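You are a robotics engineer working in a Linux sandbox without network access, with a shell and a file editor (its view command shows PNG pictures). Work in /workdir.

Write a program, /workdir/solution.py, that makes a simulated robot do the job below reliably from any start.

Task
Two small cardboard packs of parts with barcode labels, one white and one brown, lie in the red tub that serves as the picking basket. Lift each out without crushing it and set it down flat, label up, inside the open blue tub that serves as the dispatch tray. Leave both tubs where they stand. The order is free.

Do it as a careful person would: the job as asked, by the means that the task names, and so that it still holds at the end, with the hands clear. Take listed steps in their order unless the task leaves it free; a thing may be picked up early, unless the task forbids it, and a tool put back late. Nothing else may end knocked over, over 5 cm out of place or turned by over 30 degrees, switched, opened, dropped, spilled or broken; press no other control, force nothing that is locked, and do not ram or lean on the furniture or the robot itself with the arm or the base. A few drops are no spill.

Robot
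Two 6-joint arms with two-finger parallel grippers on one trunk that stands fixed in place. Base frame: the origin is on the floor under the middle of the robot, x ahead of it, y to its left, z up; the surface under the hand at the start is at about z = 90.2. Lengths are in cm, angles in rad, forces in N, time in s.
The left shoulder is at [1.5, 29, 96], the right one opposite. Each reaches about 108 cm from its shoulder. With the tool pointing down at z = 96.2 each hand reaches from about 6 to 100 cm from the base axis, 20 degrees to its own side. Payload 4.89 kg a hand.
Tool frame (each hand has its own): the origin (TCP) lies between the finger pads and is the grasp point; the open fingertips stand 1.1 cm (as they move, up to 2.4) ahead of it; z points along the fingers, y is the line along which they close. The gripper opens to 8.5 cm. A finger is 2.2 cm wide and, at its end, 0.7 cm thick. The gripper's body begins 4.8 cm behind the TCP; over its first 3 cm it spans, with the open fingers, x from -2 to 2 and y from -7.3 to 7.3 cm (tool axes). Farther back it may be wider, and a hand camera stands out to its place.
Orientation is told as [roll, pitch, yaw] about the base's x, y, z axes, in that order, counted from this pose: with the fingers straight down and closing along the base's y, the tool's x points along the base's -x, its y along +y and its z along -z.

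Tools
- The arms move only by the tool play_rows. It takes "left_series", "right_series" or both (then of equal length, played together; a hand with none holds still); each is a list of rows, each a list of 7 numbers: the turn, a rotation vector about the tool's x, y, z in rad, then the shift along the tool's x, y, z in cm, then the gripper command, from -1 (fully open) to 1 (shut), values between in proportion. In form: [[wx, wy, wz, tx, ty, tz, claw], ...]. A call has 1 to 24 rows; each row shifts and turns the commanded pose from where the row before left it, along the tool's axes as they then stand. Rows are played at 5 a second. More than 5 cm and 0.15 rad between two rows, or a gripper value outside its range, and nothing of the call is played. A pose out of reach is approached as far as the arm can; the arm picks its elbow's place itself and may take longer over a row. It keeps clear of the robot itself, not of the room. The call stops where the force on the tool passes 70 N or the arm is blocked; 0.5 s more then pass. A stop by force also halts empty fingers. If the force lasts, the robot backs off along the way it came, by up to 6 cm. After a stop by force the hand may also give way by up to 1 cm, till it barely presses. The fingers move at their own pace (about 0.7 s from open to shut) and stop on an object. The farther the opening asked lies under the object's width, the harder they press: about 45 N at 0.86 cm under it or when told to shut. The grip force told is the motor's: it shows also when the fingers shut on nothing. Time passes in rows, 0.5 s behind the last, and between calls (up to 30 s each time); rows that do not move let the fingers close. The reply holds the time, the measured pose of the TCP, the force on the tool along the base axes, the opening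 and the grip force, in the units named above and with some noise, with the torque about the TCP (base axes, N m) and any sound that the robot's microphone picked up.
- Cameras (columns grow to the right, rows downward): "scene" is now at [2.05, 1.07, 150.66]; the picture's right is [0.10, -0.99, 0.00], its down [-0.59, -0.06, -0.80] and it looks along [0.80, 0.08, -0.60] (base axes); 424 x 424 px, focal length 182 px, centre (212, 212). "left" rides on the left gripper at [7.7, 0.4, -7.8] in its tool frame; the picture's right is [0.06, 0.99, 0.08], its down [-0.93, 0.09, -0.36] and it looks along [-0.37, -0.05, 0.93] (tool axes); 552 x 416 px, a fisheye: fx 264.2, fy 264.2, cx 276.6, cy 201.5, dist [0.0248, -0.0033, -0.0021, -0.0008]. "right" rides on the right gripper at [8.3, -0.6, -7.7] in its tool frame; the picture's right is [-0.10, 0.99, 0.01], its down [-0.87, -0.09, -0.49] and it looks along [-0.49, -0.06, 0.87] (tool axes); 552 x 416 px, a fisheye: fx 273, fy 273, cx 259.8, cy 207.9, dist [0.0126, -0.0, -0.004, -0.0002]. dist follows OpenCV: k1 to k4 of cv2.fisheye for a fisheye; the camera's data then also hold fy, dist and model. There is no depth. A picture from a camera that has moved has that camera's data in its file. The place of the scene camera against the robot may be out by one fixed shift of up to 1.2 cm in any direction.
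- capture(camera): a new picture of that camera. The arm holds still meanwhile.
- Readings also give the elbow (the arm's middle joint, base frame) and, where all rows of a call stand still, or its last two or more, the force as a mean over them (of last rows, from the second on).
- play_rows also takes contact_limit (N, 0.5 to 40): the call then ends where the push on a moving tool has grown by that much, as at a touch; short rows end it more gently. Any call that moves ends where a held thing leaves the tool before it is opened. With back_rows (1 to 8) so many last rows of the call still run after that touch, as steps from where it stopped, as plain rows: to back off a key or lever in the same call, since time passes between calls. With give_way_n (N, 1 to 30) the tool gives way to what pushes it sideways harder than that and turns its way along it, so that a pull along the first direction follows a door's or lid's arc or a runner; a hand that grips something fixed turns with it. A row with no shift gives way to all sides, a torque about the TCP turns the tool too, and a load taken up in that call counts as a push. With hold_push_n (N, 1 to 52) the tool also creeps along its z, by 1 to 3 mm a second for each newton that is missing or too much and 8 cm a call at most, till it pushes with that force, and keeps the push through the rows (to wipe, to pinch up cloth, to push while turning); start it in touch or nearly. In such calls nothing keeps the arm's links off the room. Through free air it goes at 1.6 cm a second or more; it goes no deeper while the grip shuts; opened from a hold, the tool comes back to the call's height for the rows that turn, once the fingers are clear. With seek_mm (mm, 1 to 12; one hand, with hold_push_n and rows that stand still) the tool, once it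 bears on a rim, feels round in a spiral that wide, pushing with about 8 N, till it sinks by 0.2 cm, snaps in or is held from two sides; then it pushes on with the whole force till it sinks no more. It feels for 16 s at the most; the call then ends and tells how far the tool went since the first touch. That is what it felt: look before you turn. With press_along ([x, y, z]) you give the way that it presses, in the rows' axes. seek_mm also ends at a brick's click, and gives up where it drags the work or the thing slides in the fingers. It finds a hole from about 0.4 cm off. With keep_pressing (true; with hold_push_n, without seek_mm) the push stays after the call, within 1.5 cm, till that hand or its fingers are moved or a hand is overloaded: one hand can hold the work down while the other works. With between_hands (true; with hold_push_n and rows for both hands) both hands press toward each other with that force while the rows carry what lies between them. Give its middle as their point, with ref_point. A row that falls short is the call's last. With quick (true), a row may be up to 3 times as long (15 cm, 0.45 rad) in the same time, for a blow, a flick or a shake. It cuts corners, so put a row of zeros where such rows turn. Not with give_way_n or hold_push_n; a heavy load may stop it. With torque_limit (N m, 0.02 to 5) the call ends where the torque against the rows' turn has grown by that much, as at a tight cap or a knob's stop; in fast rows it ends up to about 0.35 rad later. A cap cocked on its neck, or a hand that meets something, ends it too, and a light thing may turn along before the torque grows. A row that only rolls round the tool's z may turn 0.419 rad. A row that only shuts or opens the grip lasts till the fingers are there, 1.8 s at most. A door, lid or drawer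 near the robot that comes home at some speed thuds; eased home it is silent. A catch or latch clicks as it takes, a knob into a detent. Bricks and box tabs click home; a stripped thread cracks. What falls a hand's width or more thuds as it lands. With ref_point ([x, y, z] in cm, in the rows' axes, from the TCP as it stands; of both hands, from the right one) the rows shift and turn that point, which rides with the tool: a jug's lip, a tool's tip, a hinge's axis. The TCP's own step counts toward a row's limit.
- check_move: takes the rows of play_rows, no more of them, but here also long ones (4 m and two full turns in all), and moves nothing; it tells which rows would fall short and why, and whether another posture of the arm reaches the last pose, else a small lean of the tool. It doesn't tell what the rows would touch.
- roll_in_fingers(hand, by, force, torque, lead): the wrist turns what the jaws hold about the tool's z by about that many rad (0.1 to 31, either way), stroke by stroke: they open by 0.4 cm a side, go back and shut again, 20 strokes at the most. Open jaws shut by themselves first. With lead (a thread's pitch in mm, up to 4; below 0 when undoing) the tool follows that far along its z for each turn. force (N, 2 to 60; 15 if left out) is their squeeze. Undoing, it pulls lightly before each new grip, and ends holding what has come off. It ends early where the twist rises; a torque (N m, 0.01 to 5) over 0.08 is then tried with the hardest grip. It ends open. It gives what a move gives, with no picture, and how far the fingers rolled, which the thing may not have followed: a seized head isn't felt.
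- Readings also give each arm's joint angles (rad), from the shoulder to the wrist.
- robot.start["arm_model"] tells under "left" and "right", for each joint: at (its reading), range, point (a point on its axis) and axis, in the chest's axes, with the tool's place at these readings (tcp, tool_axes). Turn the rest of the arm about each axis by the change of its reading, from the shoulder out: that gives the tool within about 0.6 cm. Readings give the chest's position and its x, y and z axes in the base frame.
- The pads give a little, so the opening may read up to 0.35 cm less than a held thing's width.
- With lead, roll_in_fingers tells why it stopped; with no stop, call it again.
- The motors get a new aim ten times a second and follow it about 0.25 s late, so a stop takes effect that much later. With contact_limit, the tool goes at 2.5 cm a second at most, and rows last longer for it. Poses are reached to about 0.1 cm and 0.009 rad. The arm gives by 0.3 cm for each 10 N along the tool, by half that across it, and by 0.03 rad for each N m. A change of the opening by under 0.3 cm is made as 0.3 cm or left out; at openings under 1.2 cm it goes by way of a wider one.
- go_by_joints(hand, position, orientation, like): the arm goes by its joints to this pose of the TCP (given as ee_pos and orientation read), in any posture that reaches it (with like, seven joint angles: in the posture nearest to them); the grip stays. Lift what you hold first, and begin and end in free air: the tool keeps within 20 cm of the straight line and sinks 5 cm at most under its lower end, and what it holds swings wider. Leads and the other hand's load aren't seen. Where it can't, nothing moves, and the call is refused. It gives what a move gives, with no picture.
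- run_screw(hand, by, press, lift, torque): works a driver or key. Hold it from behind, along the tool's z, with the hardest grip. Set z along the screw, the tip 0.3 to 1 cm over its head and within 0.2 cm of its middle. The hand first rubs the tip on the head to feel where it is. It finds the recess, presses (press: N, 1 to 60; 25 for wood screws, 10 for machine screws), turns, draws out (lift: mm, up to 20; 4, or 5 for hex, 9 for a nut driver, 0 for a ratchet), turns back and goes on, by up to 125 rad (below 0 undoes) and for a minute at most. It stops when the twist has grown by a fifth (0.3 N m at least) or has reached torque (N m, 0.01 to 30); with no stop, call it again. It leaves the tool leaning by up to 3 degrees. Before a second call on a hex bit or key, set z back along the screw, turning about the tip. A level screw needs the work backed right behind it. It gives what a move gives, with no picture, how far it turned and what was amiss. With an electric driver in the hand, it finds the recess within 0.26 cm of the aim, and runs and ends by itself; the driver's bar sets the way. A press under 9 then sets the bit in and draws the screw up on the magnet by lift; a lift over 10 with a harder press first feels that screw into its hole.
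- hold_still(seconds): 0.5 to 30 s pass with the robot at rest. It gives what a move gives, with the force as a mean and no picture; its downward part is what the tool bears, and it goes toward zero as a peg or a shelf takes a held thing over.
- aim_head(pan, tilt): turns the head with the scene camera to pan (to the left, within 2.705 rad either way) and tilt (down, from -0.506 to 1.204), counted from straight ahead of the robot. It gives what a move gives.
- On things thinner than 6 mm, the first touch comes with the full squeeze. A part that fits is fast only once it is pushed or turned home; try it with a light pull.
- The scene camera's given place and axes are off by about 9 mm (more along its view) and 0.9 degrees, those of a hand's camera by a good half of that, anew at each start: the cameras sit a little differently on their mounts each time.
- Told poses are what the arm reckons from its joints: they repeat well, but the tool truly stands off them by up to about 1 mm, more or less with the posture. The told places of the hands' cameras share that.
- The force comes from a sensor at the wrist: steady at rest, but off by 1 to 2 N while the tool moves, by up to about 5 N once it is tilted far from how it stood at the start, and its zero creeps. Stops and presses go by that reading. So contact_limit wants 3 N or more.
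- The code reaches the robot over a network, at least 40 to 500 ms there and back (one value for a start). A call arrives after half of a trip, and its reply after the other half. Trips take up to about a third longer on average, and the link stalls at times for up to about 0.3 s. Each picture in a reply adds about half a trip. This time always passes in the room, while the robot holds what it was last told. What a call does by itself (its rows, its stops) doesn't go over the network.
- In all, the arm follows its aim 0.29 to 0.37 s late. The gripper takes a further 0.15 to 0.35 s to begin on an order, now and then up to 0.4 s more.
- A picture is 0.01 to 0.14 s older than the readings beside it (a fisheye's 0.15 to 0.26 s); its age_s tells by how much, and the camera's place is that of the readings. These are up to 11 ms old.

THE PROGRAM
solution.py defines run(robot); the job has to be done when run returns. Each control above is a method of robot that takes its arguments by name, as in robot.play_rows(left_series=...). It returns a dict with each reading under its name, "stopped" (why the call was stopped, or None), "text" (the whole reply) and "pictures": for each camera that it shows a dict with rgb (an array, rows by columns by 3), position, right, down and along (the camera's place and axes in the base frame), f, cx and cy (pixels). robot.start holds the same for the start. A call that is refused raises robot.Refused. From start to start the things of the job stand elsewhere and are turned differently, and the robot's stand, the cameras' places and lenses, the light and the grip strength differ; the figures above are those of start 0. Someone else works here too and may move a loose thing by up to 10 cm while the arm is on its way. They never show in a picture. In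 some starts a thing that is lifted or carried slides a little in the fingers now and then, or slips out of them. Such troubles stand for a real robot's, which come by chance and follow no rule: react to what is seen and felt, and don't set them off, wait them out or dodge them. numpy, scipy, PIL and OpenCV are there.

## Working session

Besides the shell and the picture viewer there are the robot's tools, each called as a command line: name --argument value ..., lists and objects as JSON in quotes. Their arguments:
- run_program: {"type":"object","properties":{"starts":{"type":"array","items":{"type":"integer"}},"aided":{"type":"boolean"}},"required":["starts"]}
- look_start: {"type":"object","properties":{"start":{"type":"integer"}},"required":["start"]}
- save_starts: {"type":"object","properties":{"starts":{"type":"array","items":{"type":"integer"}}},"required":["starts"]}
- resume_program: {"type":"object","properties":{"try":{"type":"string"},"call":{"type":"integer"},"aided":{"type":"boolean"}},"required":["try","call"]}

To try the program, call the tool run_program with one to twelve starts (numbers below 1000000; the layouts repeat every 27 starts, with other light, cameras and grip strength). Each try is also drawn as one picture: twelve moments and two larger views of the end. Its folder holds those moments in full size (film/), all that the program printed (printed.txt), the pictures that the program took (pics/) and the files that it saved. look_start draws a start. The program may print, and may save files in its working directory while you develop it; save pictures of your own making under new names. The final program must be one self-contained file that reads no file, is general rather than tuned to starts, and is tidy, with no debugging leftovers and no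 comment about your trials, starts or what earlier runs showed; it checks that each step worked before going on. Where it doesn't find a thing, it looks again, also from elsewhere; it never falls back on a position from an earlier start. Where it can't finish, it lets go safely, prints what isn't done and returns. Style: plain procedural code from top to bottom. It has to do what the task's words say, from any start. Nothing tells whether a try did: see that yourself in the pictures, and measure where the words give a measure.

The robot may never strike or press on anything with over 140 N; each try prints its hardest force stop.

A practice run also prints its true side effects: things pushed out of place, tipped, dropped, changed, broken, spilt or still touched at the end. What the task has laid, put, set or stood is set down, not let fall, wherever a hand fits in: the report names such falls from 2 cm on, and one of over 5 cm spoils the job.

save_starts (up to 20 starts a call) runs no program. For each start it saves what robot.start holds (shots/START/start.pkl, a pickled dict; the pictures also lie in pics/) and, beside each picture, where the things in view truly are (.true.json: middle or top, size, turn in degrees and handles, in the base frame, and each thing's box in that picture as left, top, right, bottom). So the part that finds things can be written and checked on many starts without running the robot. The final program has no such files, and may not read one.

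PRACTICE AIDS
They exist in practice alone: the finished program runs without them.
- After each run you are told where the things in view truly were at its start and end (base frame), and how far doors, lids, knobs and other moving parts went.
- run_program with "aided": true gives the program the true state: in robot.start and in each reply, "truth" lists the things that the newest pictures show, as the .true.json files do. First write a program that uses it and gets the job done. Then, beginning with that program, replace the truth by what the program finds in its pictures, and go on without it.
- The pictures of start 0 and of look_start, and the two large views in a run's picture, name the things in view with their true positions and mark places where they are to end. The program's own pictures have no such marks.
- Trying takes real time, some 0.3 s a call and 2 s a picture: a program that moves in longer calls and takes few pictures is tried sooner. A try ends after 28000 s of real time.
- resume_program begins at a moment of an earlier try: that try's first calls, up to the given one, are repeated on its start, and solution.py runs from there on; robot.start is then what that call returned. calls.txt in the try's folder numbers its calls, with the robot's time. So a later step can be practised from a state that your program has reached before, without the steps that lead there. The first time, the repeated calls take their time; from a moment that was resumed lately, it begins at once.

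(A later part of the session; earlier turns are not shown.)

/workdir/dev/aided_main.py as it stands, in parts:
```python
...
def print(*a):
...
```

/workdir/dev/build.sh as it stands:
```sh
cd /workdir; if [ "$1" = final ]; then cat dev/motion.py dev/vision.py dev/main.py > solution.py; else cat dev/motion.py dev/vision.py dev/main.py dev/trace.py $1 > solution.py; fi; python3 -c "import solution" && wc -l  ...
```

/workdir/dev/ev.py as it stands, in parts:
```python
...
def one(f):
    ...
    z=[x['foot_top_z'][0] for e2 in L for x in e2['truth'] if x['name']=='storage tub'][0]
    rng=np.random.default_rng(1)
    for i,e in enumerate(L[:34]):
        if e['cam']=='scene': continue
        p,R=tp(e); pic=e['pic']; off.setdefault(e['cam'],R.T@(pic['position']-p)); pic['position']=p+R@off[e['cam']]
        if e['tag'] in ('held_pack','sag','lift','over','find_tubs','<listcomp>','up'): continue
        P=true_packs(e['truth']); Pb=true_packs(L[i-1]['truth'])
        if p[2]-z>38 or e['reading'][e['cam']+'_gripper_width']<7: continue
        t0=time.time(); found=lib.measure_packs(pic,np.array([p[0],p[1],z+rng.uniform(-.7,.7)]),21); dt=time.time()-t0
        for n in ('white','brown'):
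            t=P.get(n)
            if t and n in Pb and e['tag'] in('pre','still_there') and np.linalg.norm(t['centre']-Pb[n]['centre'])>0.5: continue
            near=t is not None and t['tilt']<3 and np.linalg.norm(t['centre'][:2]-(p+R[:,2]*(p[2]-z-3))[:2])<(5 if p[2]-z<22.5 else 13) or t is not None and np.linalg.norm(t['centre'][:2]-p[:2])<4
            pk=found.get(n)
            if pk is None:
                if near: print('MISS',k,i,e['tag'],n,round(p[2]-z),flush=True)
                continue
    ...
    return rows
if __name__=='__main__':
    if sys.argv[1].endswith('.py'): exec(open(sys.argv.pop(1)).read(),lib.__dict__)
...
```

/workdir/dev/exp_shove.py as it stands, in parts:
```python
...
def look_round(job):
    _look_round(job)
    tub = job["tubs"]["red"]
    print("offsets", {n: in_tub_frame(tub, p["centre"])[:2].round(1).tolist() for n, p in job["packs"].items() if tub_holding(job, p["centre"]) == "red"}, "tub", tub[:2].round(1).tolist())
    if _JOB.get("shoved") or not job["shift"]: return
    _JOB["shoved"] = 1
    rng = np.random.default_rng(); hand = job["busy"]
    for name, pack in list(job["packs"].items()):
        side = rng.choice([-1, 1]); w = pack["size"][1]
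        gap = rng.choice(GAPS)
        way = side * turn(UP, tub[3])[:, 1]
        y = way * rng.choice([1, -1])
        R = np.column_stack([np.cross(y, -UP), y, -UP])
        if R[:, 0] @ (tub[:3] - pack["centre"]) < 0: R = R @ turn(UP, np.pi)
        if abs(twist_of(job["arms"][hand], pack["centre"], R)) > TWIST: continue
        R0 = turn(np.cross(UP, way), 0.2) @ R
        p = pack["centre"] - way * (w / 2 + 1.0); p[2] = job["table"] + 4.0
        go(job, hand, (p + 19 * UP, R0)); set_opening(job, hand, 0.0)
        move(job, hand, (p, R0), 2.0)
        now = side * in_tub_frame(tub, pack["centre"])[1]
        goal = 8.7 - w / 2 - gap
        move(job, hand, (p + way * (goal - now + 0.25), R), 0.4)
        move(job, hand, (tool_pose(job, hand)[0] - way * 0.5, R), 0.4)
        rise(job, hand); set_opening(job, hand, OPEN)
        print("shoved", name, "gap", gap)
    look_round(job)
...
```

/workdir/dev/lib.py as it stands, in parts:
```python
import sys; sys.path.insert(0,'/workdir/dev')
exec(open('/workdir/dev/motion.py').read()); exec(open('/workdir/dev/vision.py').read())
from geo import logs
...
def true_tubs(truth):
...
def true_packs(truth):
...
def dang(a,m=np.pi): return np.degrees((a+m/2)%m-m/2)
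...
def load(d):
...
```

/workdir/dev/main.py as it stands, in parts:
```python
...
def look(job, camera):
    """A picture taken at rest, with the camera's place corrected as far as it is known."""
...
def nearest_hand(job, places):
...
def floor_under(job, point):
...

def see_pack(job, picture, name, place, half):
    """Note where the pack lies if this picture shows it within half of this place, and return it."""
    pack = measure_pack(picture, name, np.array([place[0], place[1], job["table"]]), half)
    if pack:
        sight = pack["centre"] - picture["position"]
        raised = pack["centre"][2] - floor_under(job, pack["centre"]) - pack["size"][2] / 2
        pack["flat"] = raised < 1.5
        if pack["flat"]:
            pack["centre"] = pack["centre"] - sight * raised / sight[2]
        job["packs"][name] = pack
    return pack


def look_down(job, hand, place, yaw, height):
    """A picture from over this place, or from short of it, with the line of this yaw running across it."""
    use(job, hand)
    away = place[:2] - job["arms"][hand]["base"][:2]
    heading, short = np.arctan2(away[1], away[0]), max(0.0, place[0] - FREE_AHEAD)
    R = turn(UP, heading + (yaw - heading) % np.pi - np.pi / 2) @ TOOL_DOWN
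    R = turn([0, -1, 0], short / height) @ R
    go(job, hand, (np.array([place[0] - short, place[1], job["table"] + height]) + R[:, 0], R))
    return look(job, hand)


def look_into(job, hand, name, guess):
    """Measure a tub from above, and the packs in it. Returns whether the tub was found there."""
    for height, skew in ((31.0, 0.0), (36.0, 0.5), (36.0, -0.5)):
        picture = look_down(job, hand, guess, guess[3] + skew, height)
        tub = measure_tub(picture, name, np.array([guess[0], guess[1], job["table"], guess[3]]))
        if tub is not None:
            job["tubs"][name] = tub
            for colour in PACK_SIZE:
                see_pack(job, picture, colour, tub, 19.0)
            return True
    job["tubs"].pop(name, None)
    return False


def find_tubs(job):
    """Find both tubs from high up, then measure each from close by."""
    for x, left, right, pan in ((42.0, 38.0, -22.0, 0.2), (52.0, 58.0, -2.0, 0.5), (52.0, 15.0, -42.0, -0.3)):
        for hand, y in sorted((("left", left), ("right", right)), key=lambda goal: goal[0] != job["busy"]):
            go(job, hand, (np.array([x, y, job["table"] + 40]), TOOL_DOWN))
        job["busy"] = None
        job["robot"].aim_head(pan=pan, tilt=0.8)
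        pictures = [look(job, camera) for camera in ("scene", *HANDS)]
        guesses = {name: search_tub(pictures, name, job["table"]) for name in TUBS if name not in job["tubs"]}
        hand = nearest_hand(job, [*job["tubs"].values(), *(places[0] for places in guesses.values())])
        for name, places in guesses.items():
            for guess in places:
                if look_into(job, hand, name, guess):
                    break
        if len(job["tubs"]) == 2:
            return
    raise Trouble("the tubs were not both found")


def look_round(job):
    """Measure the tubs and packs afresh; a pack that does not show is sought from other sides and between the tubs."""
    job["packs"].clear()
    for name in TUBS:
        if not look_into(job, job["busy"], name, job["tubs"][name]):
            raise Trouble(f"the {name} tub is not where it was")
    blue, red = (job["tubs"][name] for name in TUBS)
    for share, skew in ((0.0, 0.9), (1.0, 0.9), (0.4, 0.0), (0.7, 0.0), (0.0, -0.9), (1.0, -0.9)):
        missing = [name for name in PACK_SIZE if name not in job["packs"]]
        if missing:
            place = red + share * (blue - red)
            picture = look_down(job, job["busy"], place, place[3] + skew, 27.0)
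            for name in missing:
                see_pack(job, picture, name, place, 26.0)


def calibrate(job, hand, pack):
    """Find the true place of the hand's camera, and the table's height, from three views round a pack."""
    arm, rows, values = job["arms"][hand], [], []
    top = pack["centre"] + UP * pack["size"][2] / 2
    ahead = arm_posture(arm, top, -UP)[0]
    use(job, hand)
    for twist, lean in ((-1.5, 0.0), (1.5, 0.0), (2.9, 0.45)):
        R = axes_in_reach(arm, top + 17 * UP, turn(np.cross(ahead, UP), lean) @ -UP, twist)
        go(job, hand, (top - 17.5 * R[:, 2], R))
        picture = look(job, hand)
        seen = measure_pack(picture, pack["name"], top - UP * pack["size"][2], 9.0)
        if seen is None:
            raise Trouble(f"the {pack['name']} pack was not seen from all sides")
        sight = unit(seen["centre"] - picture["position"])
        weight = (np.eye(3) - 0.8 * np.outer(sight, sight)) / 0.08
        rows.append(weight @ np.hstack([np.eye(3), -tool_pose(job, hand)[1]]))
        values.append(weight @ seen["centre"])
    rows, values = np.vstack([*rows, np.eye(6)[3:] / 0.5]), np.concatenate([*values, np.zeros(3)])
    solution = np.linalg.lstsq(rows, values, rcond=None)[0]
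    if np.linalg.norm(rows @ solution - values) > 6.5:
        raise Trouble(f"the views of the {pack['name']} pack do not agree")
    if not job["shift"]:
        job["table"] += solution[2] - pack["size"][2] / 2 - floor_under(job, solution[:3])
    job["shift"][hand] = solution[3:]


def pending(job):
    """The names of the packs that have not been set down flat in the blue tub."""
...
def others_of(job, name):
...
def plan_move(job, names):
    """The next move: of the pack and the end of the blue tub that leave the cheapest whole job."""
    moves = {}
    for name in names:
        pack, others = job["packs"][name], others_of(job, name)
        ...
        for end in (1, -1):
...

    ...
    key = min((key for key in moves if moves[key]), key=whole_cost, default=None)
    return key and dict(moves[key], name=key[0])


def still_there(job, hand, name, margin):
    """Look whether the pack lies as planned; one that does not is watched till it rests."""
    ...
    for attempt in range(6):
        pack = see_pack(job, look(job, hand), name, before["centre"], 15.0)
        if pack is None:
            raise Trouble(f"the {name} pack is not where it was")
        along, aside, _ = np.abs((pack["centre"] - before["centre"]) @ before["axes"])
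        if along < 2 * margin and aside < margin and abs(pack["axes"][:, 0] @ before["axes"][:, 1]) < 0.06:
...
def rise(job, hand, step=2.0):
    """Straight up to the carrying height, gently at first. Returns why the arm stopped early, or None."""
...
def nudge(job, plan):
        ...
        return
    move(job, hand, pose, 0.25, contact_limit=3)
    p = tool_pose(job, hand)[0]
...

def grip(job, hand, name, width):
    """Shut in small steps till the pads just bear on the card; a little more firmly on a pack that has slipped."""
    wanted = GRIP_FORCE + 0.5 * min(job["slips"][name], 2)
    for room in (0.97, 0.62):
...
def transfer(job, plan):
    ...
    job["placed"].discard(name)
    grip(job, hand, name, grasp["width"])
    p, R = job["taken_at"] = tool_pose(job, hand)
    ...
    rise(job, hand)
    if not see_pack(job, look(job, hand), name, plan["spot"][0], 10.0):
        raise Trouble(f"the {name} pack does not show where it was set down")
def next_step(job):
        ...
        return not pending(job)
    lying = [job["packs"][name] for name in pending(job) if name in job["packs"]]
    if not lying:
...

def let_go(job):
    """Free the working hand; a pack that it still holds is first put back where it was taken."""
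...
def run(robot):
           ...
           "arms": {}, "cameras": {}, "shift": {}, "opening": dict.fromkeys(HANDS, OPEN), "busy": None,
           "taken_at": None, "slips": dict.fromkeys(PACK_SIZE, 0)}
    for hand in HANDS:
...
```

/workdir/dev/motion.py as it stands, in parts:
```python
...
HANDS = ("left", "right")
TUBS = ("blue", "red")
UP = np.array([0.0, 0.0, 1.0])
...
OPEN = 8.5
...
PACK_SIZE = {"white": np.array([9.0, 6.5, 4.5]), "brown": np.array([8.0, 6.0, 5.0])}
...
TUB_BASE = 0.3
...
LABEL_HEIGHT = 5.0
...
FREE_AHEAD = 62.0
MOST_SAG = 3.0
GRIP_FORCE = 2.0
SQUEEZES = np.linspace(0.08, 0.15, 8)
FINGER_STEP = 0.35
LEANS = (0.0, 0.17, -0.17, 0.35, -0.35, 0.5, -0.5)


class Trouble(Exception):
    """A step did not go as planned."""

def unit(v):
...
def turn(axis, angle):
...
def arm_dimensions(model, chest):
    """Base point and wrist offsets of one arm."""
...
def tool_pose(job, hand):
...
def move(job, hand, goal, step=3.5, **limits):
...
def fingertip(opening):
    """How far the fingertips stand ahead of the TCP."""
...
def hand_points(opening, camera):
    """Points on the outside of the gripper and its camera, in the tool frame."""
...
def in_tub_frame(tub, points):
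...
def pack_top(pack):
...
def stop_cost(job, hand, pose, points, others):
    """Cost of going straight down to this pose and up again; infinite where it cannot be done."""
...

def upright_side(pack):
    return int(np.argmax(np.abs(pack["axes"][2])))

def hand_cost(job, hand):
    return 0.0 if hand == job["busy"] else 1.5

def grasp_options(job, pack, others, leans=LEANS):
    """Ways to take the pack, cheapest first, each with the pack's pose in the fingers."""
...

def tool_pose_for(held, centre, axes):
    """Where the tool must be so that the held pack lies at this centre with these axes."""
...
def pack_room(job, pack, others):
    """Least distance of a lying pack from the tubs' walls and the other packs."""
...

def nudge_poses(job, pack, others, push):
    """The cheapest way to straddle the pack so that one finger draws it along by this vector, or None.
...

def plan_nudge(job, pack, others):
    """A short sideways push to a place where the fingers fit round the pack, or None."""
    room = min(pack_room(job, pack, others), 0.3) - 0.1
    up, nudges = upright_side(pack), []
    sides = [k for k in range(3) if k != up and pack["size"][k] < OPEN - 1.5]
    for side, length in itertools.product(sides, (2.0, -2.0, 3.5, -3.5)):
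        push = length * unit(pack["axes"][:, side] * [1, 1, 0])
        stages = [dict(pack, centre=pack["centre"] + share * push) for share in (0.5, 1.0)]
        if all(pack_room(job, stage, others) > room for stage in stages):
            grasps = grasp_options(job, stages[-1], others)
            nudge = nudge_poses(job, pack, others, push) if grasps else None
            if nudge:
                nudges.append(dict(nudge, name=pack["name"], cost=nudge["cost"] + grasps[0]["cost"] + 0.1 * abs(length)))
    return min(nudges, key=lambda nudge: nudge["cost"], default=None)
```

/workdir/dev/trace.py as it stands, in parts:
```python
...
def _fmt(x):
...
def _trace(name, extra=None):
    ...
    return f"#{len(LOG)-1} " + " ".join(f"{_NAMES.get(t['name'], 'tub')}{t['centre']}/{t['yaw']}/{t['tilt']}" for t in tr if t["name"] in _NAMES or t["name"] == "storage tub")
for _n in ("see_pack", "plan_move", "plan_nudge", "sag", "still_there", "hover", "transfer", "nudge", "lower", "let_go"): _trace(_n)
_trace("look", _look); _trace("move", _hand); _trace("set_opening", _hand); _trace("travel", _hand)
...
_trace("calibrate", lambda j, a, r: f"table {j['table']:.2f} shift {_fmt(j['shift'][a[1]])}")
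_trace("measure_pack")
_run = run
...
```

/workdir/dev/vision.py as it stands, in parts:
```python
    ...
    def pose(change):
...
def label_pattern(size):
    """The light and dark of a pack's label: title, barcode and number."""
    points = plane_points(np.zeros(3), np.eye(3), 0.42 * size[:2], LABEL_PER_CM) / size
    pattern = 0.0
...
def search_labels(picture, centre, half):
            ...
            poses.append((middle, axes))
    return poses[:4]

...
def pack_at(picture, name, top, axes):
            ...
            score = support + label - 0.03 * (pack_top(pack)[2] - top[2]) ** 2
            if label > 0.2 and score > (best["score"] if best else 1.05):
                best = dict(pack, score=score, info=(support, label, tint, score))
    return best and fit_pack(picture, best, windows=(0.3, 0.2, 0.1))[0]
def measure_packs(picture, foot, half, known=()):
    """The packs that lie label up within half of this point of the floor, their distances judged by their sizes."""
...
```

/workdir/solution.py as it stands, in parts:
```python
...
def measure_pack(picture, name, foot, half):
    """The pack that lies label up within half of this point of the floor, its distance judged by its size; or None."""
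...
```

```bash
cd /workdir/dev && sed -i 's/0.42 \* size\[:2\]/LABEL_HALF * size[:2]/; s/return poses\[:4\]/return poses[:6]/' vision.py && python3 - <<'E'
e=open('ev.py').read()
e=e.replace("rng.uniform(-.7,.7)]),21)","rng.uniform(-.7,.7)]),21,[dict(t,centre=t['centre']+rng.normal(0,.2,3)) for t in P.values() if p[2]-z<10 and np.linalg.norm(t['centre'][:2]-p[:2])<4])")
open('ev.py','w').write(e)
E
time OMP_NUM_THREADS=1 timeout 575 python3 ev.py 007 01
```

```text
FALSE 007_start29 5 hover white [ 0.61 -3.71 -0.23]  (np.float64(0.7223781439823372), np.float64(0.3278147132904094), np.float32(0.01982677), np.float64(1.0501915565328024))
FALSE 011_start1 5 calibrate white [ 1.   -3.43 -0.45] near (np.float64(0.7275852176491924), np.float64(0.3611522632566132), np.float32(0.022883415), np.float64(1.0880447827916568))
FALSE 011_start29 23 carry white [-1.14 -2.97 -0.16]  (np.float64(0.7961227776132971), np.float64(0.4507007057069205), np.float32(0.015444279), np.float64(1.24080520715841))
FALSE 012_start1 5 calibrate white [ 1.01 -3.42 -0.43] near (np.float64(0.7270090471654777), np.float64(0.35444069420550406), np.float32(0.024785995), np.float64(1.080845827852885))
FALSE 012_start32 5 calibrate white [-0.25 -3.06  0.02]  (np.float64(0.6978963430756716), np.float64(0.41018957834040043), np.float32(0.02677083), np.float64(1.1064929236416465))
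FALSE 012_start32 21 transfer white [-3.52  1.08  0.06]  (np.float64(0.7826913718822162), np.float64(0.3487762651113775), np.float32(0.03941965), np.float64(1.1298936603393879))
MISS 013_start4 12 look_down brown 27
white 0 6 25 depth [-0.11 -0.09 -0.02  0.12  0.22] lat [0.05 0.09 0.12] ang [0.35 1.21 1.31] raw% 2.11 t 1.21 [[0.77, 0.86, 0.93, 0.98], [0.49, 0.53, 0.68, 0.8], [0.03, 0.04, 0.05, 0.08], [1.37, 1.4, 1.59, 1.75]]
white 6 15 30 depth [-0.28 -0.23 -0.07  0.1   0.14] lat [0.05 0.11 0.18] ang [0.44 1.1  1.37] raw% 0.65 t 1.19 [[0.79, 0.83, 0.9, 0.96], [0.55, 0.67, 0.78, 0.85], [0.0, 0.02, 0.04, 0.06], [1.42, 1.52, 1.66, 1.78]]
white 15 25 77 depth [-0.8  -0.57 -0.11  0.43  3.26] lat [0.08 0.22 0.61] ang [0.32 1.12 1.62] raw% 0.27 t 1.11 [[0.69, 0.75, 0.92, 0.99], [0.51, 0.6, 0.77, 0.83], [0.01, 0.02, 0.04, 0.07], [1.3, 1.44, 1.66, 1.81]]
white 25 40 101 depth [-0.83 -0.58 -0.24  0.09  0.37] lat [0.05 0.13 0.17] ang [0.51 1.34 2.33] raw% -0.43 t 1.12 [[0.74, 0.78, 0.98, 0.99], [0.41, 0.43, 0.69, 0.81], [0.01, 0.02, 0.04, 0.08], [1.19, 1.36, 1.64, 1.8]]
brown 0 6 26 depth [-0.01  0.02  0.08  0.21  0.3 ] lat [0.04 0.09 0.1 ] ang [0.38 0.91 0.99] raw% 3.51 t 1.19 [[0.67, 0.94, 0.95, 0.99], [0.47, 0.47, 0.68, 0.79], [0.35, 0.61, 0.82, 1.11], [1.33, 1.42, 1.63, 1.76]]
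brown 6 15 32 depth [-0.12 -0.06  0.07  0.18  0.22] lat [0.04 0.11 0.14] ang [0.38 0.88 1.  ] raw% 1.06 t 1.21 [[0.91, 0.92, 0.94, 0.99], [0.38, 0.56, 0.76, 0.84], [0.54, 0.59, 0.76, 1.19], [1.29, 1.48, 1.71, 1.79]]
brown 15 25 132 depth [-0.23 -0.09  0.04  0.21  0.31] lat [0.06 0.15 0.22] ang [0.31 0.96 1.18] raw% 0.43 t 1.12 [[0.93, 0.94, 0.97, 0.99], [0.42, 0.54, 0.71, 0.81], [0.5, 0.59, 0.69, 1.09], [1.36, 1.49, 1.68, 1.79]]
brown 25 40 98 depth [-0.29 -0.12  0.1   0.47  0.51] lat [0.06 0.1  0.15] ang [0.38 0.96 1.13] raw% 0.6 t 1.12 [[0.96, 0.97, 0.98, 1.0], [0.31, 0.35, 0.64, 0.74], [0.44, 0.56, 0.63, 0.92], [1.28, 1.3, 1.61, 1.72]]
013_start9:5(w,3.3,0.61) 007_start5:20(w,-0.8,0.35) 012_start3:10(w,-0.5,0.28) 007_start32:20(w,-0.6,0.20) 010_start13:6(w,-0.6,0.18) 007_start28:23(w,-0.8,0.07) 012_start3:29(w,-0.6,0.15) 007_start7:21(w,-0.7,0.10) 012_start3:5(w,0.4,0.18) 013_start9:10(w,0.5,0.16) 007_start30:29(w,-0.3,0.22) 007_start28:4(w,-0.5,0.12)
real	4m51.597s
user	9m3.610s
sys	0m3.424s
```

```bash
cd /workdir/dev && cat > /tmp/dist.py <<'E'
import sys; sys.path.insert(0,'/workdir/dev')
from lib import *
import glob,os
for f in sorted(glob.glob('/workdir/runs/*/log.pkl')):
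    k=f.split('/')[-2]
    if k.startswith('013'): continue
    try: L=load(k)
    except Exception as ex: continue
    last={}; tub=None; out=[]
    for i,e in enumerate(L):
        if not isinstance(e,dict) or not e.get('truth'): continue
        T=true_tubs(e['truth'])
        if tub is None: tub=T.get('red')
        if tub is None: continue
        for n,p in true_packs(e['truth']).items():
            loc=in_tub_frame(tub,p['centre']); yaw=dang(np.arctan2(p['axes'][1,0],p['axes'][0,0])-tub[3])
            if n not in last: out.append(f'[{n[0]} {loc[0]:.1f},{loc[1]:.1f},{yaw:.0f}]')
            elif np.linalg.norm(loc-last[n])>1.5 and loc[2]<3.2 and abs(loc[0])<13 and abs(loc[1])<9: out.append(f'#{i} {e["tag"][:5]} {n[0]}->{loc[0]:.1f},{loc[1]:.1f},{yaw:.0f}')
            last[n]=loc
    print(k,' '.join(out))
E
python3 /tmp/dist.py
```

```text
002_start4 
003_start0 [b -6.1,-0.0,0] [w 6.0,0.1,0] #6 pre w->3.8,-2.0,0
003_start1 [b -6.0,0.0,0] [w 6.1,-0.1,0]
003_start2 [b -6.1,0.0,0] [w 6.0,-0.0,0]
003_start3 [b -6.0,0.0,0] [w 6.0,0.0,0]
003_start5 [b -5.9,0.0,0] [w 6.0,-0.0,0] #14 pre w->1.3,3.2,0
003_start6 [b -5.9,-0.0,0] [w 6.0,0.0,0]
003_start8 [b -6.0,-0.1,0] [w 6.0,-0.0,0] #14 pre w->-2.7,-0.3,0
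003_start9 [b -6.0,0.0,0] [w 6.0,-0.0,0] #14 pre b->-0.5,1.4,-1 #15 hover b->2.0,2.1,-1
004_start0 [b -6.1,-0.0,0] [w 6.0,0.1,0]
004_start1 [b -6.0,0.0,0] [w 6.1,-0.1,0]
004_start6 [b -5.9,-0.0,0] [w 6.0,0.0,0]
005_start1 [b -6.0,0.0,0] [w 6.1,-0.1,0]
005_start10 [b -6.1,0.1,0] [w 6.0,0.1,0]
005_start3 [b -6.0,0.0,0] [w 6.0,0.0,0]
005_start6 [b -5.9,-0.0,0] [w 4.0,-2.2,1]
005_start7 [b -4.4,-2.6,0] [w 6.0,0.0,0]
006_start1 [b -6.0,0.0,0] [w 6.1,-0.1,0] #1 dragg w->6.0,-2.4,-1 #3 dragg b->-6.0,-2.4,-1
006_start11 [b -6.0,-0.1,0] [w 6.0,-0.1,0] #1 dragg b->-5.9,1.5,2 #1 dragg w->6.0,2.0,2 #3 dragg b->-6.0,-0.9,3 #3 dragg w->6.0,-0.1,3
006_start12 [b -6.0,-0.1,0] [w 4.3,2.6,0] #2 dragg w->4.3,0.2,0 #4 dragg b->-5.8,2.4,0
006_start3 [b -6.0,0.0,0] [w 6.0,0.0,0] #1 dragg w->6.0,-2.3,0 #3 dragg b->-6.0,-2.3,0
006_start4 [b -6.1,0.1,0] [w 6.0,-0.0,0] #3 dragg b->-6.1,-2.9,-1
006_start7 [b -6.0,-0.1,0] [w 4.7,-2.7,0] #2 dragg w->4.8,-0.9,2 #4 dragg b->-6.0,-2.4,1
007_start10 [b -6.1,0.1,0] [w 6.0,0.1,0]
007_start11 [b -6.0,-0.1,0] [w 6.0,-0.1,0] #6 pre b->-7.0,3.9,1 #16 hover b->-7.0,1.3,3 #18 hover b->-6.9,-1.2,5 #20 hover b->-6.9,-3.9,7 #22 hover b->-6.5,-6.5,8
007_start13 [b -6.0,-0.0,0] [w 6.0,0.0,0] #6 pre b->-5.1,-2.9,-1
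007_start27 [b -6.0,-0.0,0] [w 6.1,0.1,0]
007_start28 [b -6.0,0.0,0] [w 6.1,-0.1,0] #6 pre b->-3.5,-1.8,0
007_start29 [b -6.1,0.0,0] [w 6.0,-0.0,0] #14 pre w->-2.3,1.7,-1
007_start30 [b -6.0,0.0,0] [w 6.0,0.0,0] #17 up w->6.0,-0.1,2
007_start32 [b -5.9,0.0,0] [w 6.0,-0.0,0]
007_start5 [b -5.9,0.0,0] [w 6.0,-0.0,0]
007_start7 [b -6.0,-0.1,0] [w 6.0,0.0,0]
008_start1 [b -6.0,0.0,0] [w 6.1,-0.1,0]
008_start12 [b -6.0,-0.1,0] [w 6.0,0.1,0]
008_start31 [b -6.1,0.1,0] [w 6.0,-0.0,0]
008_start32 [b -5.9,0.0,0] [w 6.0,-0.0,0]
010_start13 [b -6.0,-0.0,0] [w 6.0,0.0,0]
011_start0 [b -6.1,-0.0,0] [w 6.0,0.1,0] #11 still w->3.4,1.7,2
011_start1 [b -6.0,0.0,0] [w 6.1,-0.1,0]
011_start11 [b -6.0,-0.1,0] [w 6.0,-0.1,0]
011_start12 [b -6.0,-0.1,0] [w 6.0,0.1,0] #11 still w->3.8,3.0,1 #23 look_ w->3.8,1.0,0
011_start29 [b -6.1,0.0,0] [w 6.0,-0.0,0]
011_start3 [b -6.0,0.0,0] [w 6.0,0.0,0] #11 still w->6.7,4.2,-1
011_start31 [b -6.1,0.1,0] [w 6.0,-0.0,0] #18 still b->0.6,-1.7,0
011_start5 [b -5.9,0.0,0] [w 6.0,-0.0,0]
011_start8 [b -6.0,-0.1,0] [w 6.0,-0.0,0]
012_start1 [b -6.0,0.0,0] [w 6.1,-0.1,0]
012_start3 [b -6.0,0.0,0] [w 6.0,0.0,0] #17 still b->-0.4,2.9,0 #21 look_ b->-0.4,0.9,1
012_start32 [b -5.9,0.0,0] [w 6.0,-0.0,0]
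```

```bash
cd /workdir/dev && cat plantest.py; ls ../shots; python3 - <<'E'
import sys; sys.path.insert(0,'/workdir/dev')
from lib import *
import glob
seen={}
for f in sorted(glob.glob('/workdir/runs/0[01]*/log.pkl')):
    k=f.split('/')[-2]; n=int(k.split('start')[1])%27
    if n in seen: continue
    T={}
    for e in load(k):
        if isinstance(e,dict) and e.get('truth'):
            for a,b in true_tubs(e['truth']).items(): T.setdefault(a,b)
    if len(T)==2: seen[n]=T
for n in sorted(seen): print(n,seen[n],np.linalg.norm(seen[n]['red'][:2]-seen[n]['blue'][:2]))
pickle.dump(seen,open('/workdir/dev/layouts.pkl','wb'))
E
```

```text
import sys,pickle,json,time; sys.path.insert(0,'/workdir')
from solution import *
for i in range(14):
    st=pickle.load(open(f'/workdir/shots/{i}/start.pkl','rb'))
    job = {"reading": st, "opening": {h: OPEN for h in HANDS}, "tubs": {}, "packs": {}, "table": 90.2,
           "arms": {h: arm_dimensions(st["arm_model"][h], np.array(st["chest position"])) for h in HANDS}, "cameras": {}}
    for h in HANDS:
        p, R = tool_pose(job, h)
        job["cameras"][h] = R.T @ (st["pictures"][h]["position"] - p)
    if i==0: print(job['arms'], [twist_of(job['arms'][h],*tool_pose(job,h)) for h in HANDS])
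    absorb(job,sum([json.load(open(f'/workdir/shots/{i}/pics/000_{c}.true.json'))['things'] for c in ['scene','left','right']],[]))
    t0=time.time(); out=[]
    for pack in job['packs'].values():
        others = [p for p in job["packs"].values() if p is not pack]
        grasps = grasp_options(job, pack, others, LEANS)
        for end in (1,-1):
            m = best_move(job, pack, grasps, list(tray_spots(job, pack["size"], end)), others)
            out.append((pack['name'],end,m and (float(round(m["cost"], 1)), m["grasp"]["hand"], int(np.degrees(np.arccos(min(1,-m["grasp"]["pose"][1][2, 2])))))))
    print(i,round(time.time()-t0,1),out)
0
1
10
11
12
13
2
3
4
5
6
7
8
9
0 {'red': array([ 56.92, -21.99,  90.2 ,   1.41]), 'blue': array([66.16, 22.83, 90.2 , -0.49])} 45.770285227309564
1 {'blue': array([52.43, -6.48, 90.2 ,  1.83]), 'red': array([62.59, 47.64, 90.2 ,  1.95])} 55.0644088484778
2 {'blue': array([49.99, 37.41, 89.6 ,  1.34]), 'red': array([63.04, -4.78, 89.6 ,  1.85])} 44.16556405879075
3 {'red': array([50.29,  1.01, 89.2 ,  1.75]), 'blue': array([42.26, 65.5 , 89.2 ,  2.72])} 64.98705587772373
4 {'red': array([ 59.62, -16.99,  90.3 ,   1.82]), 'blue': array([53.18, 42.79, 90.3 ,  2.16])} 60.11671378921839
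5 {'red': array([56.66,  3.1 , 90.6 ,  1.48]), 'blue': array([66.92, 59.74, 90.6 , -0.28])} 57.55827538953402
6 {'red': array([ 48.8 , -25.79,  89.5 ,   1.36]), 'blue': array([48.23,  8.72, 89.5 ,  0.37])} 34.514479255817776
7 {'red': array([ 59.8 , -15.09,  90.9 ,   1.36]), 'blue': array([48.93, 41.34, 90.9 , -0.75])} 57.46590397594233
8 {'red': array([58.88, 40.47, 90.  , -0.58]), 'blue': array([ 60.8 , -25.21,  90.  ,  -1.38])} 65.70967760040503
9 {'red': array([57.05, 40.99, 90.1 ,  0.44]), 'blue': array([47.55, -4.58, 90.1 ,  1.88])} 46.5424810035666
10 {'red': array([ 49.01, -16.79,  90.7 ,   1.8 ]), 'blue': array([58.35, 48.32, 90.7 ,  1.87])} 65.77464771192408
11 {'red': array([51.91, 42.69, 89.8 , -1.4 ]), 'blue': array([57.48,  2.9 , 89.8 ,  1.54])} 40.17995889060722
12 {'red': array([49.  , 19.19, 89.1 , -1.36]), 'blue': array([ 57.13, -18.58,  89.1 ,   1.83])} 38.63778448223435
13 {'blue': array([51.1 , 51.97, 89.3 ,  0.07]), 'red': array([54.94,  3.5 , 89.3 ,  1.66])} 48.615299405524894
```

```bash
cd /workdir/dev && python3 - <<'E'
m=open('motion.py').read()
a=m.index('def nudge_poses'); b=m.index('def plan_nudge')
m=m[:a]+'''def nudge_pose(job, pack, others, push):
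    """The cheapest way to straddle the pack so that one finger draws it along by this vector, or None.

    The narrower the gap at the wall, the more the hand rolls away from it; at last the finger may brush the wall."""
    way, best = unit(push), None
    height, width = pack["size"][2], pack["size"][1]
    edge = pack_top(pack) - way * width / 2
    for (rank, stance), hand, sign, lean in itertools.product(enumerate(STANCES), HANDS, (1, -1), LEANS):
        roll, gap, depth, brush = stance
        cost = 1.5 * rank + 4 * abs(lean) + hand_cost(job, hand)
        if best and cost >= best["cost"]:
            continue
        R = turn(np.cross(UP, way), roll) @ np.column_stack([np.cross(sign * way, -UP), sign * way, -UP])
        R = R @ turn([0, 1, 0], lean)
        points = hand_points(OPEN, job["cameras"][hand])
        tip = R @ [0.0, -sign * OPEN / 2, fingertip(OPEN)]
        depth = min(depth, height - 0.3 - tip[2] + (points @ R[2]).min())
        p = edge - depth * UP - (gap + depth * np.tan(roll)) * way - tip
        cost += 0.2 * sum(stop_cost(job, hand, (q, R), points, others) for q in (p + brush * way, p + push))
        if np.isfinite(cost) and (best is None or cost < best["cost"]):
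            best = {"cost": cost, "hand": hand, "pose": (p, R), "push": push + gap * way, "depth": depth}
    return best


'''+m[b:]
m=m.replace("LEANS = (0.0, 0.17, -0.17, 0.35, -0.35, 0.5, -0.5)\n","""LEANS = (0.0, 0.17, -0.17, 0.35, -0.35, 0.5, -0.5)
# Ways to get a finger between a pack and a wall: roll, gap at the pack, depth, and how much of the wall's margin is waived.
STANCES = ((0.1, 0.4, 1.7, 0.0), (0.2, 0.4, 1.7, 0.0), (0.28, 0.3, 1.7, 0.0), (0.28, 0.15, 1.4, 0.0),
           (0.34, 0.1, 1.3, 0.2), (0.28, 0.1, 1.3, 0.6), (0.34, 0.1, 1.3, 0.9))
""")
open('motion.py','w').write(m)

s=open('main.py').read()
a=s.index('def see_pack'); b=s.index('def look_down')
s=s[:a]+'''def see_packs(job, picture, names, place, half, known=()):
    """Note where these packs lie, if the picture shows them within half of this place. Returns whether it does."""
    seen = measure_packs(picture, np.array([place[0], place[1], job["table"]]), half, known)
    for pack in (seen[name] for name in names if name in seen):
        sight = pack_top(pack) - picture["position"]
        raised = pack["centre"][2] - floor_under(job, pack["centre"]) - pack["size"][2] / 2
        pack["flat"] = raised < 2.0
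        if pack["flat"]:
            pack["centre"] = pack["centre"] - sight * raised / sight[2]
        job["packs"][pack["name"]] = pack
    return all(name in seen for name in names)


'''+s[b:]
s=s.replace('''            for colour in PACK_SIZE:
                see_pack(job, picture, colour, tub, 19.0)
''','''            see_packs(job, picture, PACK_SIZE, tub, 19.0)
''')
s=s.replace('''            picture = look_down(job, job["busy"], place, place[3] + skew, 27.0)
            for name in missing:
                see_pack(job, picture, name, place, 26.0)
''','''            see_packs(job, look_down(job, job["busy"], place, place[3] + skew, 27.0), missing, place, 26.0)
''')
s=s.replace('''    top = pack["centre"] + UP * pack["size"][2] / 2
''','''    top = pack_top(pack)
''')
s=s.replace('''measure_pack(picture, pack["name"], top - UP * pack["size"][2], 9.0)''','''measure_packs(picture, top - UP * LABEL_HEIGHT, 9.0, [pack]).get(pack["name"])''')
s=s.replace('''        pack = see_pack(job, look(job, hand), name, before["centre"], 15.0)
        if pack is None:
            raise Trouble(f"the {name} pack is not where it was")
''','''        if not see_packs(job, look(job, hand), [name], before["centre"], 15.0, [before]):
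            raise Trouble(f"the {name} pack is not where it was")
        pack = job["packs"][name]
''')
s=s.replace('''see_pack(job, look(job, hand), name, plan["spot"][0], 10.0)''','''see_packs(job, look(job, hand), [name], plan["spot"][0], 10.0)''')
a=s.index('    move(job, hand, pose, 0.25, contact_limit=3)'); b=s.index('def grip')
s=s[:a]+'''    job["nudges"][plan["name"]] += 1
    for _ in range(2):
        if tool_pose(job, hand)[0][2] > pose[0][2] + plan["depth"] + 0.4:
            move(job, hand, pose, 0.25, contact_limit=4)
    p = tool_pose(job, hand)[0] + 0.2 * UP
    move(job, hand, (p, pose[1]))
    move(job, hand, (p + plan["push"], pose[1]), 0.3, contact_limit=8)
    rise(job, hand)
    job["stale"] = True


'''+s[b:]
a=s.index('    lying = [job["packs"][name] for name in pending(job)'); b=s.index('def let_go')
s=s[:a]+'''    action, plan = choose(job)
    if plan["hand"] in job["shift"]:
        action(job, plan)
    else:
        calibrate(job, plan["hand"], job["packs"].get("brown") or job["packs"]["white"])
        job["stale"] = True
    return False


'''+s[b:]
s=s.replace('''def still_there(''','''def choose(job):
    """What to do next and its plan: a pack with too little room for the fingers is first drawn off the wall."""
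    lying = [job["packs"][name] for name in pending(job) if name in job["packs"]]
    if not lying:
        raise Trouble("no pack that is still to be moved is in sight")
    plan = plan_move(job, [pack["name"] for pack in lying])
    tub_stays = np.linalg.norm(job["tubs"]["red"][:2] - job["red_home"]) < 2.5
    for pack in lying:
        tight = not plan or all(grasp["cost"] > 6 for grasp in grasp_options(job, pack, []))
        if tight and tub_stays and job["nudges"][pack["name"]] < 4:
            push = plan_nudge(job, pack, others_of(job, pack["name"]))
            if push:
                return nudge, push
    if not plan:
        raise Trouble("the fingers do not fit round a pack")
    return transfer, plan


def still_there(''')
s=s.replace('''    return key and dict(moves[key], name=key[0])''','''    return key and dict(moves[key], name=key[0], hand=moves[key]["grasp"]["hand"])''')
s=s.replace('''        if len(job["tubs"]) == 2:
            return''','''        if len(job["tubs"]) == 2:
            job.setdefault("red_home", job["tubs"]["red"][:2])
            return''')
s=s.replace('''"slips": dict.fromkeys(PACK_SIZE, 0)}''','''"slips": dict.fromkeys(PACK_SIZE, 0), "nudges": dict.fromkeys(PACK_SIZE, 0)}''')
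open('main.py','w').write(s)
t=open('trace.py').read()
t=t.replace('"see_pack", ','').replace('_trace("measure_pack")','_trace("measure_packs", lambda j, a, r: " ; ".join(_fmt(v) + " s=%.2f" % v["score"] for v in r.values()))')
open('trace.py','w').write(t)
v=open('vision.py').read()
v=v.replace(", info=(support, label, tint, score)","").replace("else 1.05","else 1.12")
open('vision.py','w').write(v)
E
cat > mc.py <<'E'
import sys,pickle,time; sys.path.insert(0,'/workdir/dev')
for f in ('motion','vision','main'): exec(open(f'/workdir/dev/{f}.py').read())
from multiprocessing import Pool
np.set_printoptions(precision=1,suppress=True,linewidth=200)
ST=[pickle.load(open(f'/workdir/shots/{i}/start.pkl','rb')) for i in range(14)]
def mkjob(st,tubs):
    job={"reading":st,"tubs":tubs,"packs":{},"table":90.2,"placed":set(),"busy":None,"nudges":dict.fromkeys(PACK_SIZE,0),"red_home":tubs['red'][:2],
     "arms":{h:arm_dimensions(st["arm_model"][h],np.array(st["chest position"])) for h in HANDS},"cameras":{}}
    for h in HANDS:
        p,R=tool_pose(job,h); job["cameras"][h]=R.T@(st["pictures"][h]["position"]-p)
    job['busy']=nearest_hand(job,list(tubs.values()))
    return job
def put(job,n,x,y,a=0):
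    t=job['tubs']['red']; s=PACK_SIZE[n]
    job['packs'][n]=dict(name=n,size=s,flat=True,centre=t[:3]+turn(UP,t[3])@[x,y,TUB_BASE+s[2]/2],axes=turn(UP,t[3]+a))
def one(seed):
    rng=np.random.default_rng(seed)
    while 1:
        tubs={n:np.array([rng.uniform(41,68),rng.uniform(-28,66),90.2,rng.uniform(-3.14,3.14)]) for n in TUBS}
        if 34<np.linalg.norm(tubs['red'][:2]-tubs['blue'][:2])<70: break
    job=mkjob(ST[seed%14],tubs); put(job,'white',6,0); put(job,'brown',-6,0)
    when=rng.integers(2); log=[]; done=False
    try:
        for step in range(12):
            if not pending(job): return True,log
            act,plan=choose(job); job['busy']=plan['hand']; n=plan['name']
            if MODE and not done and len(job['placed'])==when:
                done=True; s=PACK_SIZE[n]
                while 1:
                    r,a=rng.uniform(3,10),rng.uniform(0,7); x,y=(6 if n=='white' else -6)+r*np.cos(a),r*np.sin(a)
                    put(job,n,x,y,rng.normal(0,0.02))
                    if pack_room(job,job['packs'][n],others_of(job,n))>MODE: break
                log.append(f'{n[0]}->({x:.1f},{y:.1f})'); continue
            log.append(f"{act.__name__[0]}{n[0]}{plan['hand'][0].upper()}{plan['cost']:.0f}")
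            if act is nudge: job['nudges'][n]+=1; job['packs'][n]['centre']=job['packs'][n]['centre']+plan['push']-0.3*unit(plan['push'])
            else: job['packs'][n].update(centre=plan['spot'][0],axes=plan['spot'][1]); job['placed'].add(n)
    except Trouble as t: log.append(str(t))
    print(seed,'red',tubs['red'][[0,1,3]],'blue',tubs['blue'][[0,1,3]],log,flush=True)
    return False,log
if __name__=='__main__':
    MODE=float(sys.argv[1])
    with Pool(2) as P: R=P.map(one,range(int(sys.argv[2])),4)
    print(np.mean([r[0] for r in R]),'nudged',np.mean([any(x[0]=='n' for x in r[1]) for r in R]),'multi',np.mean([sum(x[0]=='n' for x in r[1])>1 for r in R]))
    for c in 'nt': print(c,np.percentile([int(x[3:]) for r in R for x in r[1] if x[0]==c and x[3:].isdigit()] or [0],[50,80,90,95,100]))
E
export OMP_NUM_THREADS=1; time python3 mc.py 0 200; time python3 mc.py 0.9 400
```

```text
1.0 nudged 0.0 multi 0.0
n [0. 0. 0. 0. 0.]
t [0. 0. 1. 1. 2.]
real	0m21.227s
user	0m41.211s
sys	0m0.071s
multiprocessing.pool.RemoteTraceback: 
"""
Traceback (most recent call last):
  File "/workdir/dev/mc.py", line 26, in one
    act,plan=choose(job); job['busy']=plan['hand']; n=plan['name']
             ~~~~~~^^^^^
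  File "<string>", line 174, in choose
  File "<string>", line 353, in plan_nudge
NameError: name 'nudge_poses' is not defined. Did you mean: 'nudge_pose'?
"""

The above exception was the direct cause of the following exception:

Traceback (most recent call last):
  File "/workdir/dev/mc.py", line 42, in <module>
    with Pool(2) as P: R=P.map(one,range(int(sys.argv[2])),4)
                         ~~~~~^^^^^^^^^^^^^^^^^^^^^^^^^^^^^^^
NameError: name 'nudge_poses' is not defined

real	0m16.843s
user	0m32.939s
sys	0m0.081s
```

```bash
cd /workdir/dev && python3 - <<'E'
m=open('motion.py').read()
a=m.index('def upright_side'); b=m.index('def hand_cost')
m=m[:a]+m[b:]
a=m.index('def grasp_options'); b=m.index('def tool_pose_for')
m=m[:a]+'''def grasp_options(job, pack, others):
    """Ways to take the pack by its long sides, cheapest first, each with the pack's pose in the fingers."""
    options, height = [], pack["size"][2]
    middle = pack["centre"] + UP * (GRASP_HEIGHT - height / 2)
    for hand, sign, lean in itertools.product(HANDS, (1, -1), LEANS):
        y = sign * pack["axes"][:, 1]
        R = np.column_stack([np.cross(y, -UP), y, -UP]) @ turn([0, 1, 0], lean)
        points = hand_points(OPEN, job["cameras"][hand])
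        cost, p = stop_cost(job, hand, (middle, R), points, others), middle
        for aside in (middle + 0.4 * y, middle - 0.4 * y) if cost > 1.5 else ():
            other_cost = stop_cost(job, hand, (aside, R), points, others) + 1.5
            if other_cost < cost:
                cost, p = other_cost, aside
        if np.isfinite(cost):
            options.append({"cost": cost + 4 * abs(lean) + hand_cost(job, hand), "hand": hand, "pose": (p, R),
                            "held": (R.T @ (pack["centre"] - middle), R.T @ pack["axes"])})
    return sorted(options, key=lambda option: option["cost"])


'''+m[b:]
a=m.index('def plan_nudge')
m=m[:a]+'''def plan_nudge(job, pack, others):
    """A short sideways push to a place where the fingers fit round the pack, or None."""
    room, plans = min(pack_room(job, pack, others), 0.3) - 0.1, []
    for length in (2.0, -2.0, 3.5, -3.5):
        push = length * pack["axes"][:, 1]
        stages = [dict(pack, centre=pack["centre"] + share * push) for share in (0.5, 1.0)]
        if all(pack_room(job, stage, others) > room for stage in stages):
            grasps = grasp_options(job, stages[-1], others)
            plan = nudge_pose(job, pack, others, push) if grasps else None
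            if plan:
                plans.append(dict(plan, name=pack["name"], cost=plan["cost"] + grasps[0]["cost"] + 0.1 * abs(length)))
    return min(plans, key=lambda plan: plan["cost"], default=None)
'''
m=m.replace("MOST_SAG = 3.0\n","GRASP_HEIGHT = 3.0\nMOST_SAG = 3.0\n")
open('motion.py','w').write(m)
s=open('main.py').read()
s=s.replace('grip(job, hand, name, grasp["width"])','grip(job, hand, name)').replace('def grip(job, hand, name, width):','def grip(job, hand, name):').replace('''    wanted = GRIP_FORCE + 0.5 * min(job["slips"][name], 2)''','''    width, wanted = PACK_SIZE[name][1], GRIP_FORCE + 0.5 * min(job["slips"][name], 2)''')
s=s.replace('''            pack["centre"] = pack["centre"] - sight * raised / sight[2]
''','''            pack["centre"] = pack["centre"] - sight * raised / sight[2]
        pack["axes"] = turn(UP, np.arctan2(pack["axes"][1, 0], pack["axes"][0, 0]))
''')
open('main.py','w').write(s)
E
export OMP_NUM_THREADS=1; time python3 mc.py 0.9 600
```

```text
1.0 nudged 0.8183333333333334 multi 0.0016666666666666668
n [ 6.  9.  9.  9. 13.]
t [0. 1. 2. 2. 6.]
real	2m59.475s
user	5m56.414s
sys	0m0.083s
```

```bash
cd /workdir && sed -i 's/goal - now + 0.25/goal - now - 0.45/; s/^GAPS = .*/GAPS = [0.6, 0.9, 1.2]/; s/, "drag" if .*else "scoop")/)/' dev/exp_shove.py && sh dev/build.sh dev/exp_shove.py
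```

```text
1117 solution.py
```

run_program --starts '[11,13,9,4]' --aided true

```text
start 11: the program ran to its end; ended at 288 s after 143 calls; force stops 1, the hardest at 70 N; side effects: none; picture: runs/014_start11/film.png
truly, at the start (base frame, cm): o-rings box middle [50.8, 48.6, 92.6], turned -80.0 degrees; tub blue top [57.4, 2.9, 90.1], turned 88.0 degrees; cup hooks box middle [52.9, 36.8, 92.4], turned -80.0 degrees; storage tub middle [57.5, 3.4, 96.9], turned 88.0 degrees; storage tub middle [52.0, 42.2, 96.9], turned -80.0 degrees
truly, at the end (base frame, cm): o-rings box middle [57.3, -3.4, 92.6], turned 88.0 degrees; tub blue top [57.4, 2.9, 90.1], turned 88.0 degrees; cup hooks box middle [57.8, 9.1, 92.4], turned 88.0 degrees; storage tub middle [57.5, 3.4, 96.9], turned 88.0 degrees; kraft paper roll middle [64.7, -57.0, 101.8], turned 136.0 degrees
offsets {'white': [6.0, 0.0], 'brown': [-6.0, -0.0]} tub [51.9, 42.7]
shoved white gap 1.2
shoved brown gap 1.2
offsets {'white': [6.0, -3.7], 'brown': [-6.0, 2.1]} tub [54.3, 43.2]
nudged white 7.5 [-0.27 -0.05 -0.96] depth 1.4
offsets {'white': [6.1, -1.3], 'brown': [-6.0, 2.1]} tub [55.2, 43.5]

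start 13: the program ran to its end; ended at 344 s after 160 calls; force stops 0; side effects: none; picture: runs/014_start13/film.png
truly, at the start (base frame, cm): o-rings box middle [55.5, -2.5, 92.1], turned 95.0 degrees; tub blue top [51.1, 51.9, 89.6], turned 4.0 degrees; cup hooks box middle [54.4, 9.5, 91.8], turned 95.0 degrees; storage tub middle [51.6, 52.0, 96.3], turned 4.0 degrees; storage tub middle [54.9, 4.0, 96.3], turned 95.0 degrees
truly, at the end (base frame, cm): o-rings box middle [44.7, 51.6, 92.1], turned 4.0 degrees; tub blue top [51.1, 51.9, 89.6], turned 4.0 degrees; cup hooks box middle [57.1, 52.5, 91.8], turned 4.0 degrees; storage tub middle [51.6, 52.0, 96.3], turned 4.0 degrees; kraft paper roll middle [51.6, -59.3, 101.3], turned 35.0 degrees
offsets {'white': [6.0, -0.0], 'brown': [-6.0, 0.0]} tub [55.0, 3.4]
shoved white gap 0.9
shoved brown gap 1.2
offsets {'white': [5.9, 4.2], 'brown': [-6.0, -4.4]} tub [55.0, 3.5]
nudged white 8.7 [-0.33 -0.02 -0.94] depth 1.12
offsets {'white': [5.9, 1.0], 'brown': [-6.0, -4.4]} tub [55.0, 3.4]
nudged brown 9.0 [ 0.33  0.03 -0.94] depth 1.3
offsets {'white': [5.8, 1.0], 'brown': [-6.0, -1.2]} tub [55.0, 3.4]

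start 9: the program ran to its end; ended at 312 s after 156 calls; force stops 0; side effects: none; picture: runs/014_start9/film.png
truly, at the start (base frame, cm): o-rings box middle [51.6, 38.5, 92.9], turned 25.0 degrees; tub blue top [47.5, -4.6, 90.4], turned 108.0 degrees; cup hooks box middle [62.5, 43.5, 92.6], turned 25.0 degrees; storage tub middle [47.4, -4.1, 97.1], turned 108.0 degrees; storage tub middle [57.5, 41.2, 97.1], turned 25.0 degrees; twine length middle [88.5, 59.8, 90.3]
truly, at the end (base frame, cm): o-rings box middle [49.6, -10.7, 92.9], turned 107.0 degrees; tub blue top [47.5, -4.6, 90.4], turned 108.0 degrees; cup hooks box middle [46.0, 1.1, 92.6], turned 108.0 degrees; storage tub middle [47.4, -4.1, 97.1], turned 108.0 degrees; kraft paper roll middle [51.0, -54.4, 102.1], turned 58.0 degrees
offsets {'white': [6.0, -0.2], 'brown': [-6.0, 0.0]} tub [57.1, 41.0]
shoved white gap 0.9
shoved brown gap 0.6
offsets {'white': [6.1, 4.2], 'brown': [-5.9, 5.0]} tub [57.1, 41.0]
nudged white 8.7 [-0.13  0.31 -0.94] depth 1.12
offsets {'white': [6.0, 0.6], 'brown': [-5.9, 5.0]} tub [57.1, 41.0]
nudged brown 14.4 [-0.13  0.3  -0.94] depth 1.3
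offsets {'white': [6.0, 0.6], 'brown': [-5.9, 1.6]} tub [57.1, 41.1]

start 4: the program ran to its end; ended at 310 s after 157 calls; force stops 0; side effects: none; picture: runs/014_start4/film.png
truly, at the start (base frame, cm): o-rings box middle [61.0, -22.9, 93.1], turned 104.0 degrees; tub blue top [53.2, 42.8, 90.6], turned 124.0 degrees; cup hooks box middle [58.2, -11.2, 92.9], turned 104.0 degrees; storage tub middle [52.9, 43.2, 97.4], turned 124.0 degrees; storage tub middle [59.5, -16.5, 97.4], turned 104.0 degrees
truly, at the end (base frame, cm): o-rings box middle [56.7, 38.1, 93.1], turned 124.0 degrees; tub blue top [53.2, 42.8, 90.6], turned 124.0 degrees; cup hooks box middle [50.1, 47.8, 92.9], turned 124.0 degrees; storage tub middle [52.9, 43.2, 97.4], turned 124.0 degrees; kraft paper roll middle [66.8, -66.8, 102.3], turned 128.0 degrees
offsets {'white': [6.0, 0.1], 'brown': [-6.0, 0.0]} tub [59.6, -17.1]
shoved white gap 0.6
shoved brown gap 0.6
offsets {'white': [6.0, 4.5], 'brown': [-5.9, -5.2]} tub [59.4, -17.1]
nudged white 9.5 [-0.32 -0.08 -0.94] depth 1.12
offsets {'white': [5.9, 1.3], 'brown': [-5.9, -5.2]} tub [59.5, -17.1]
nudged brown 15.3 [ 0.32  0.09 -0.94] depth 1.3
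offsets {'white': [5.9, 1.3], 'brown': [-5.9, -1.5]} tub [59.8, -17.1]
```

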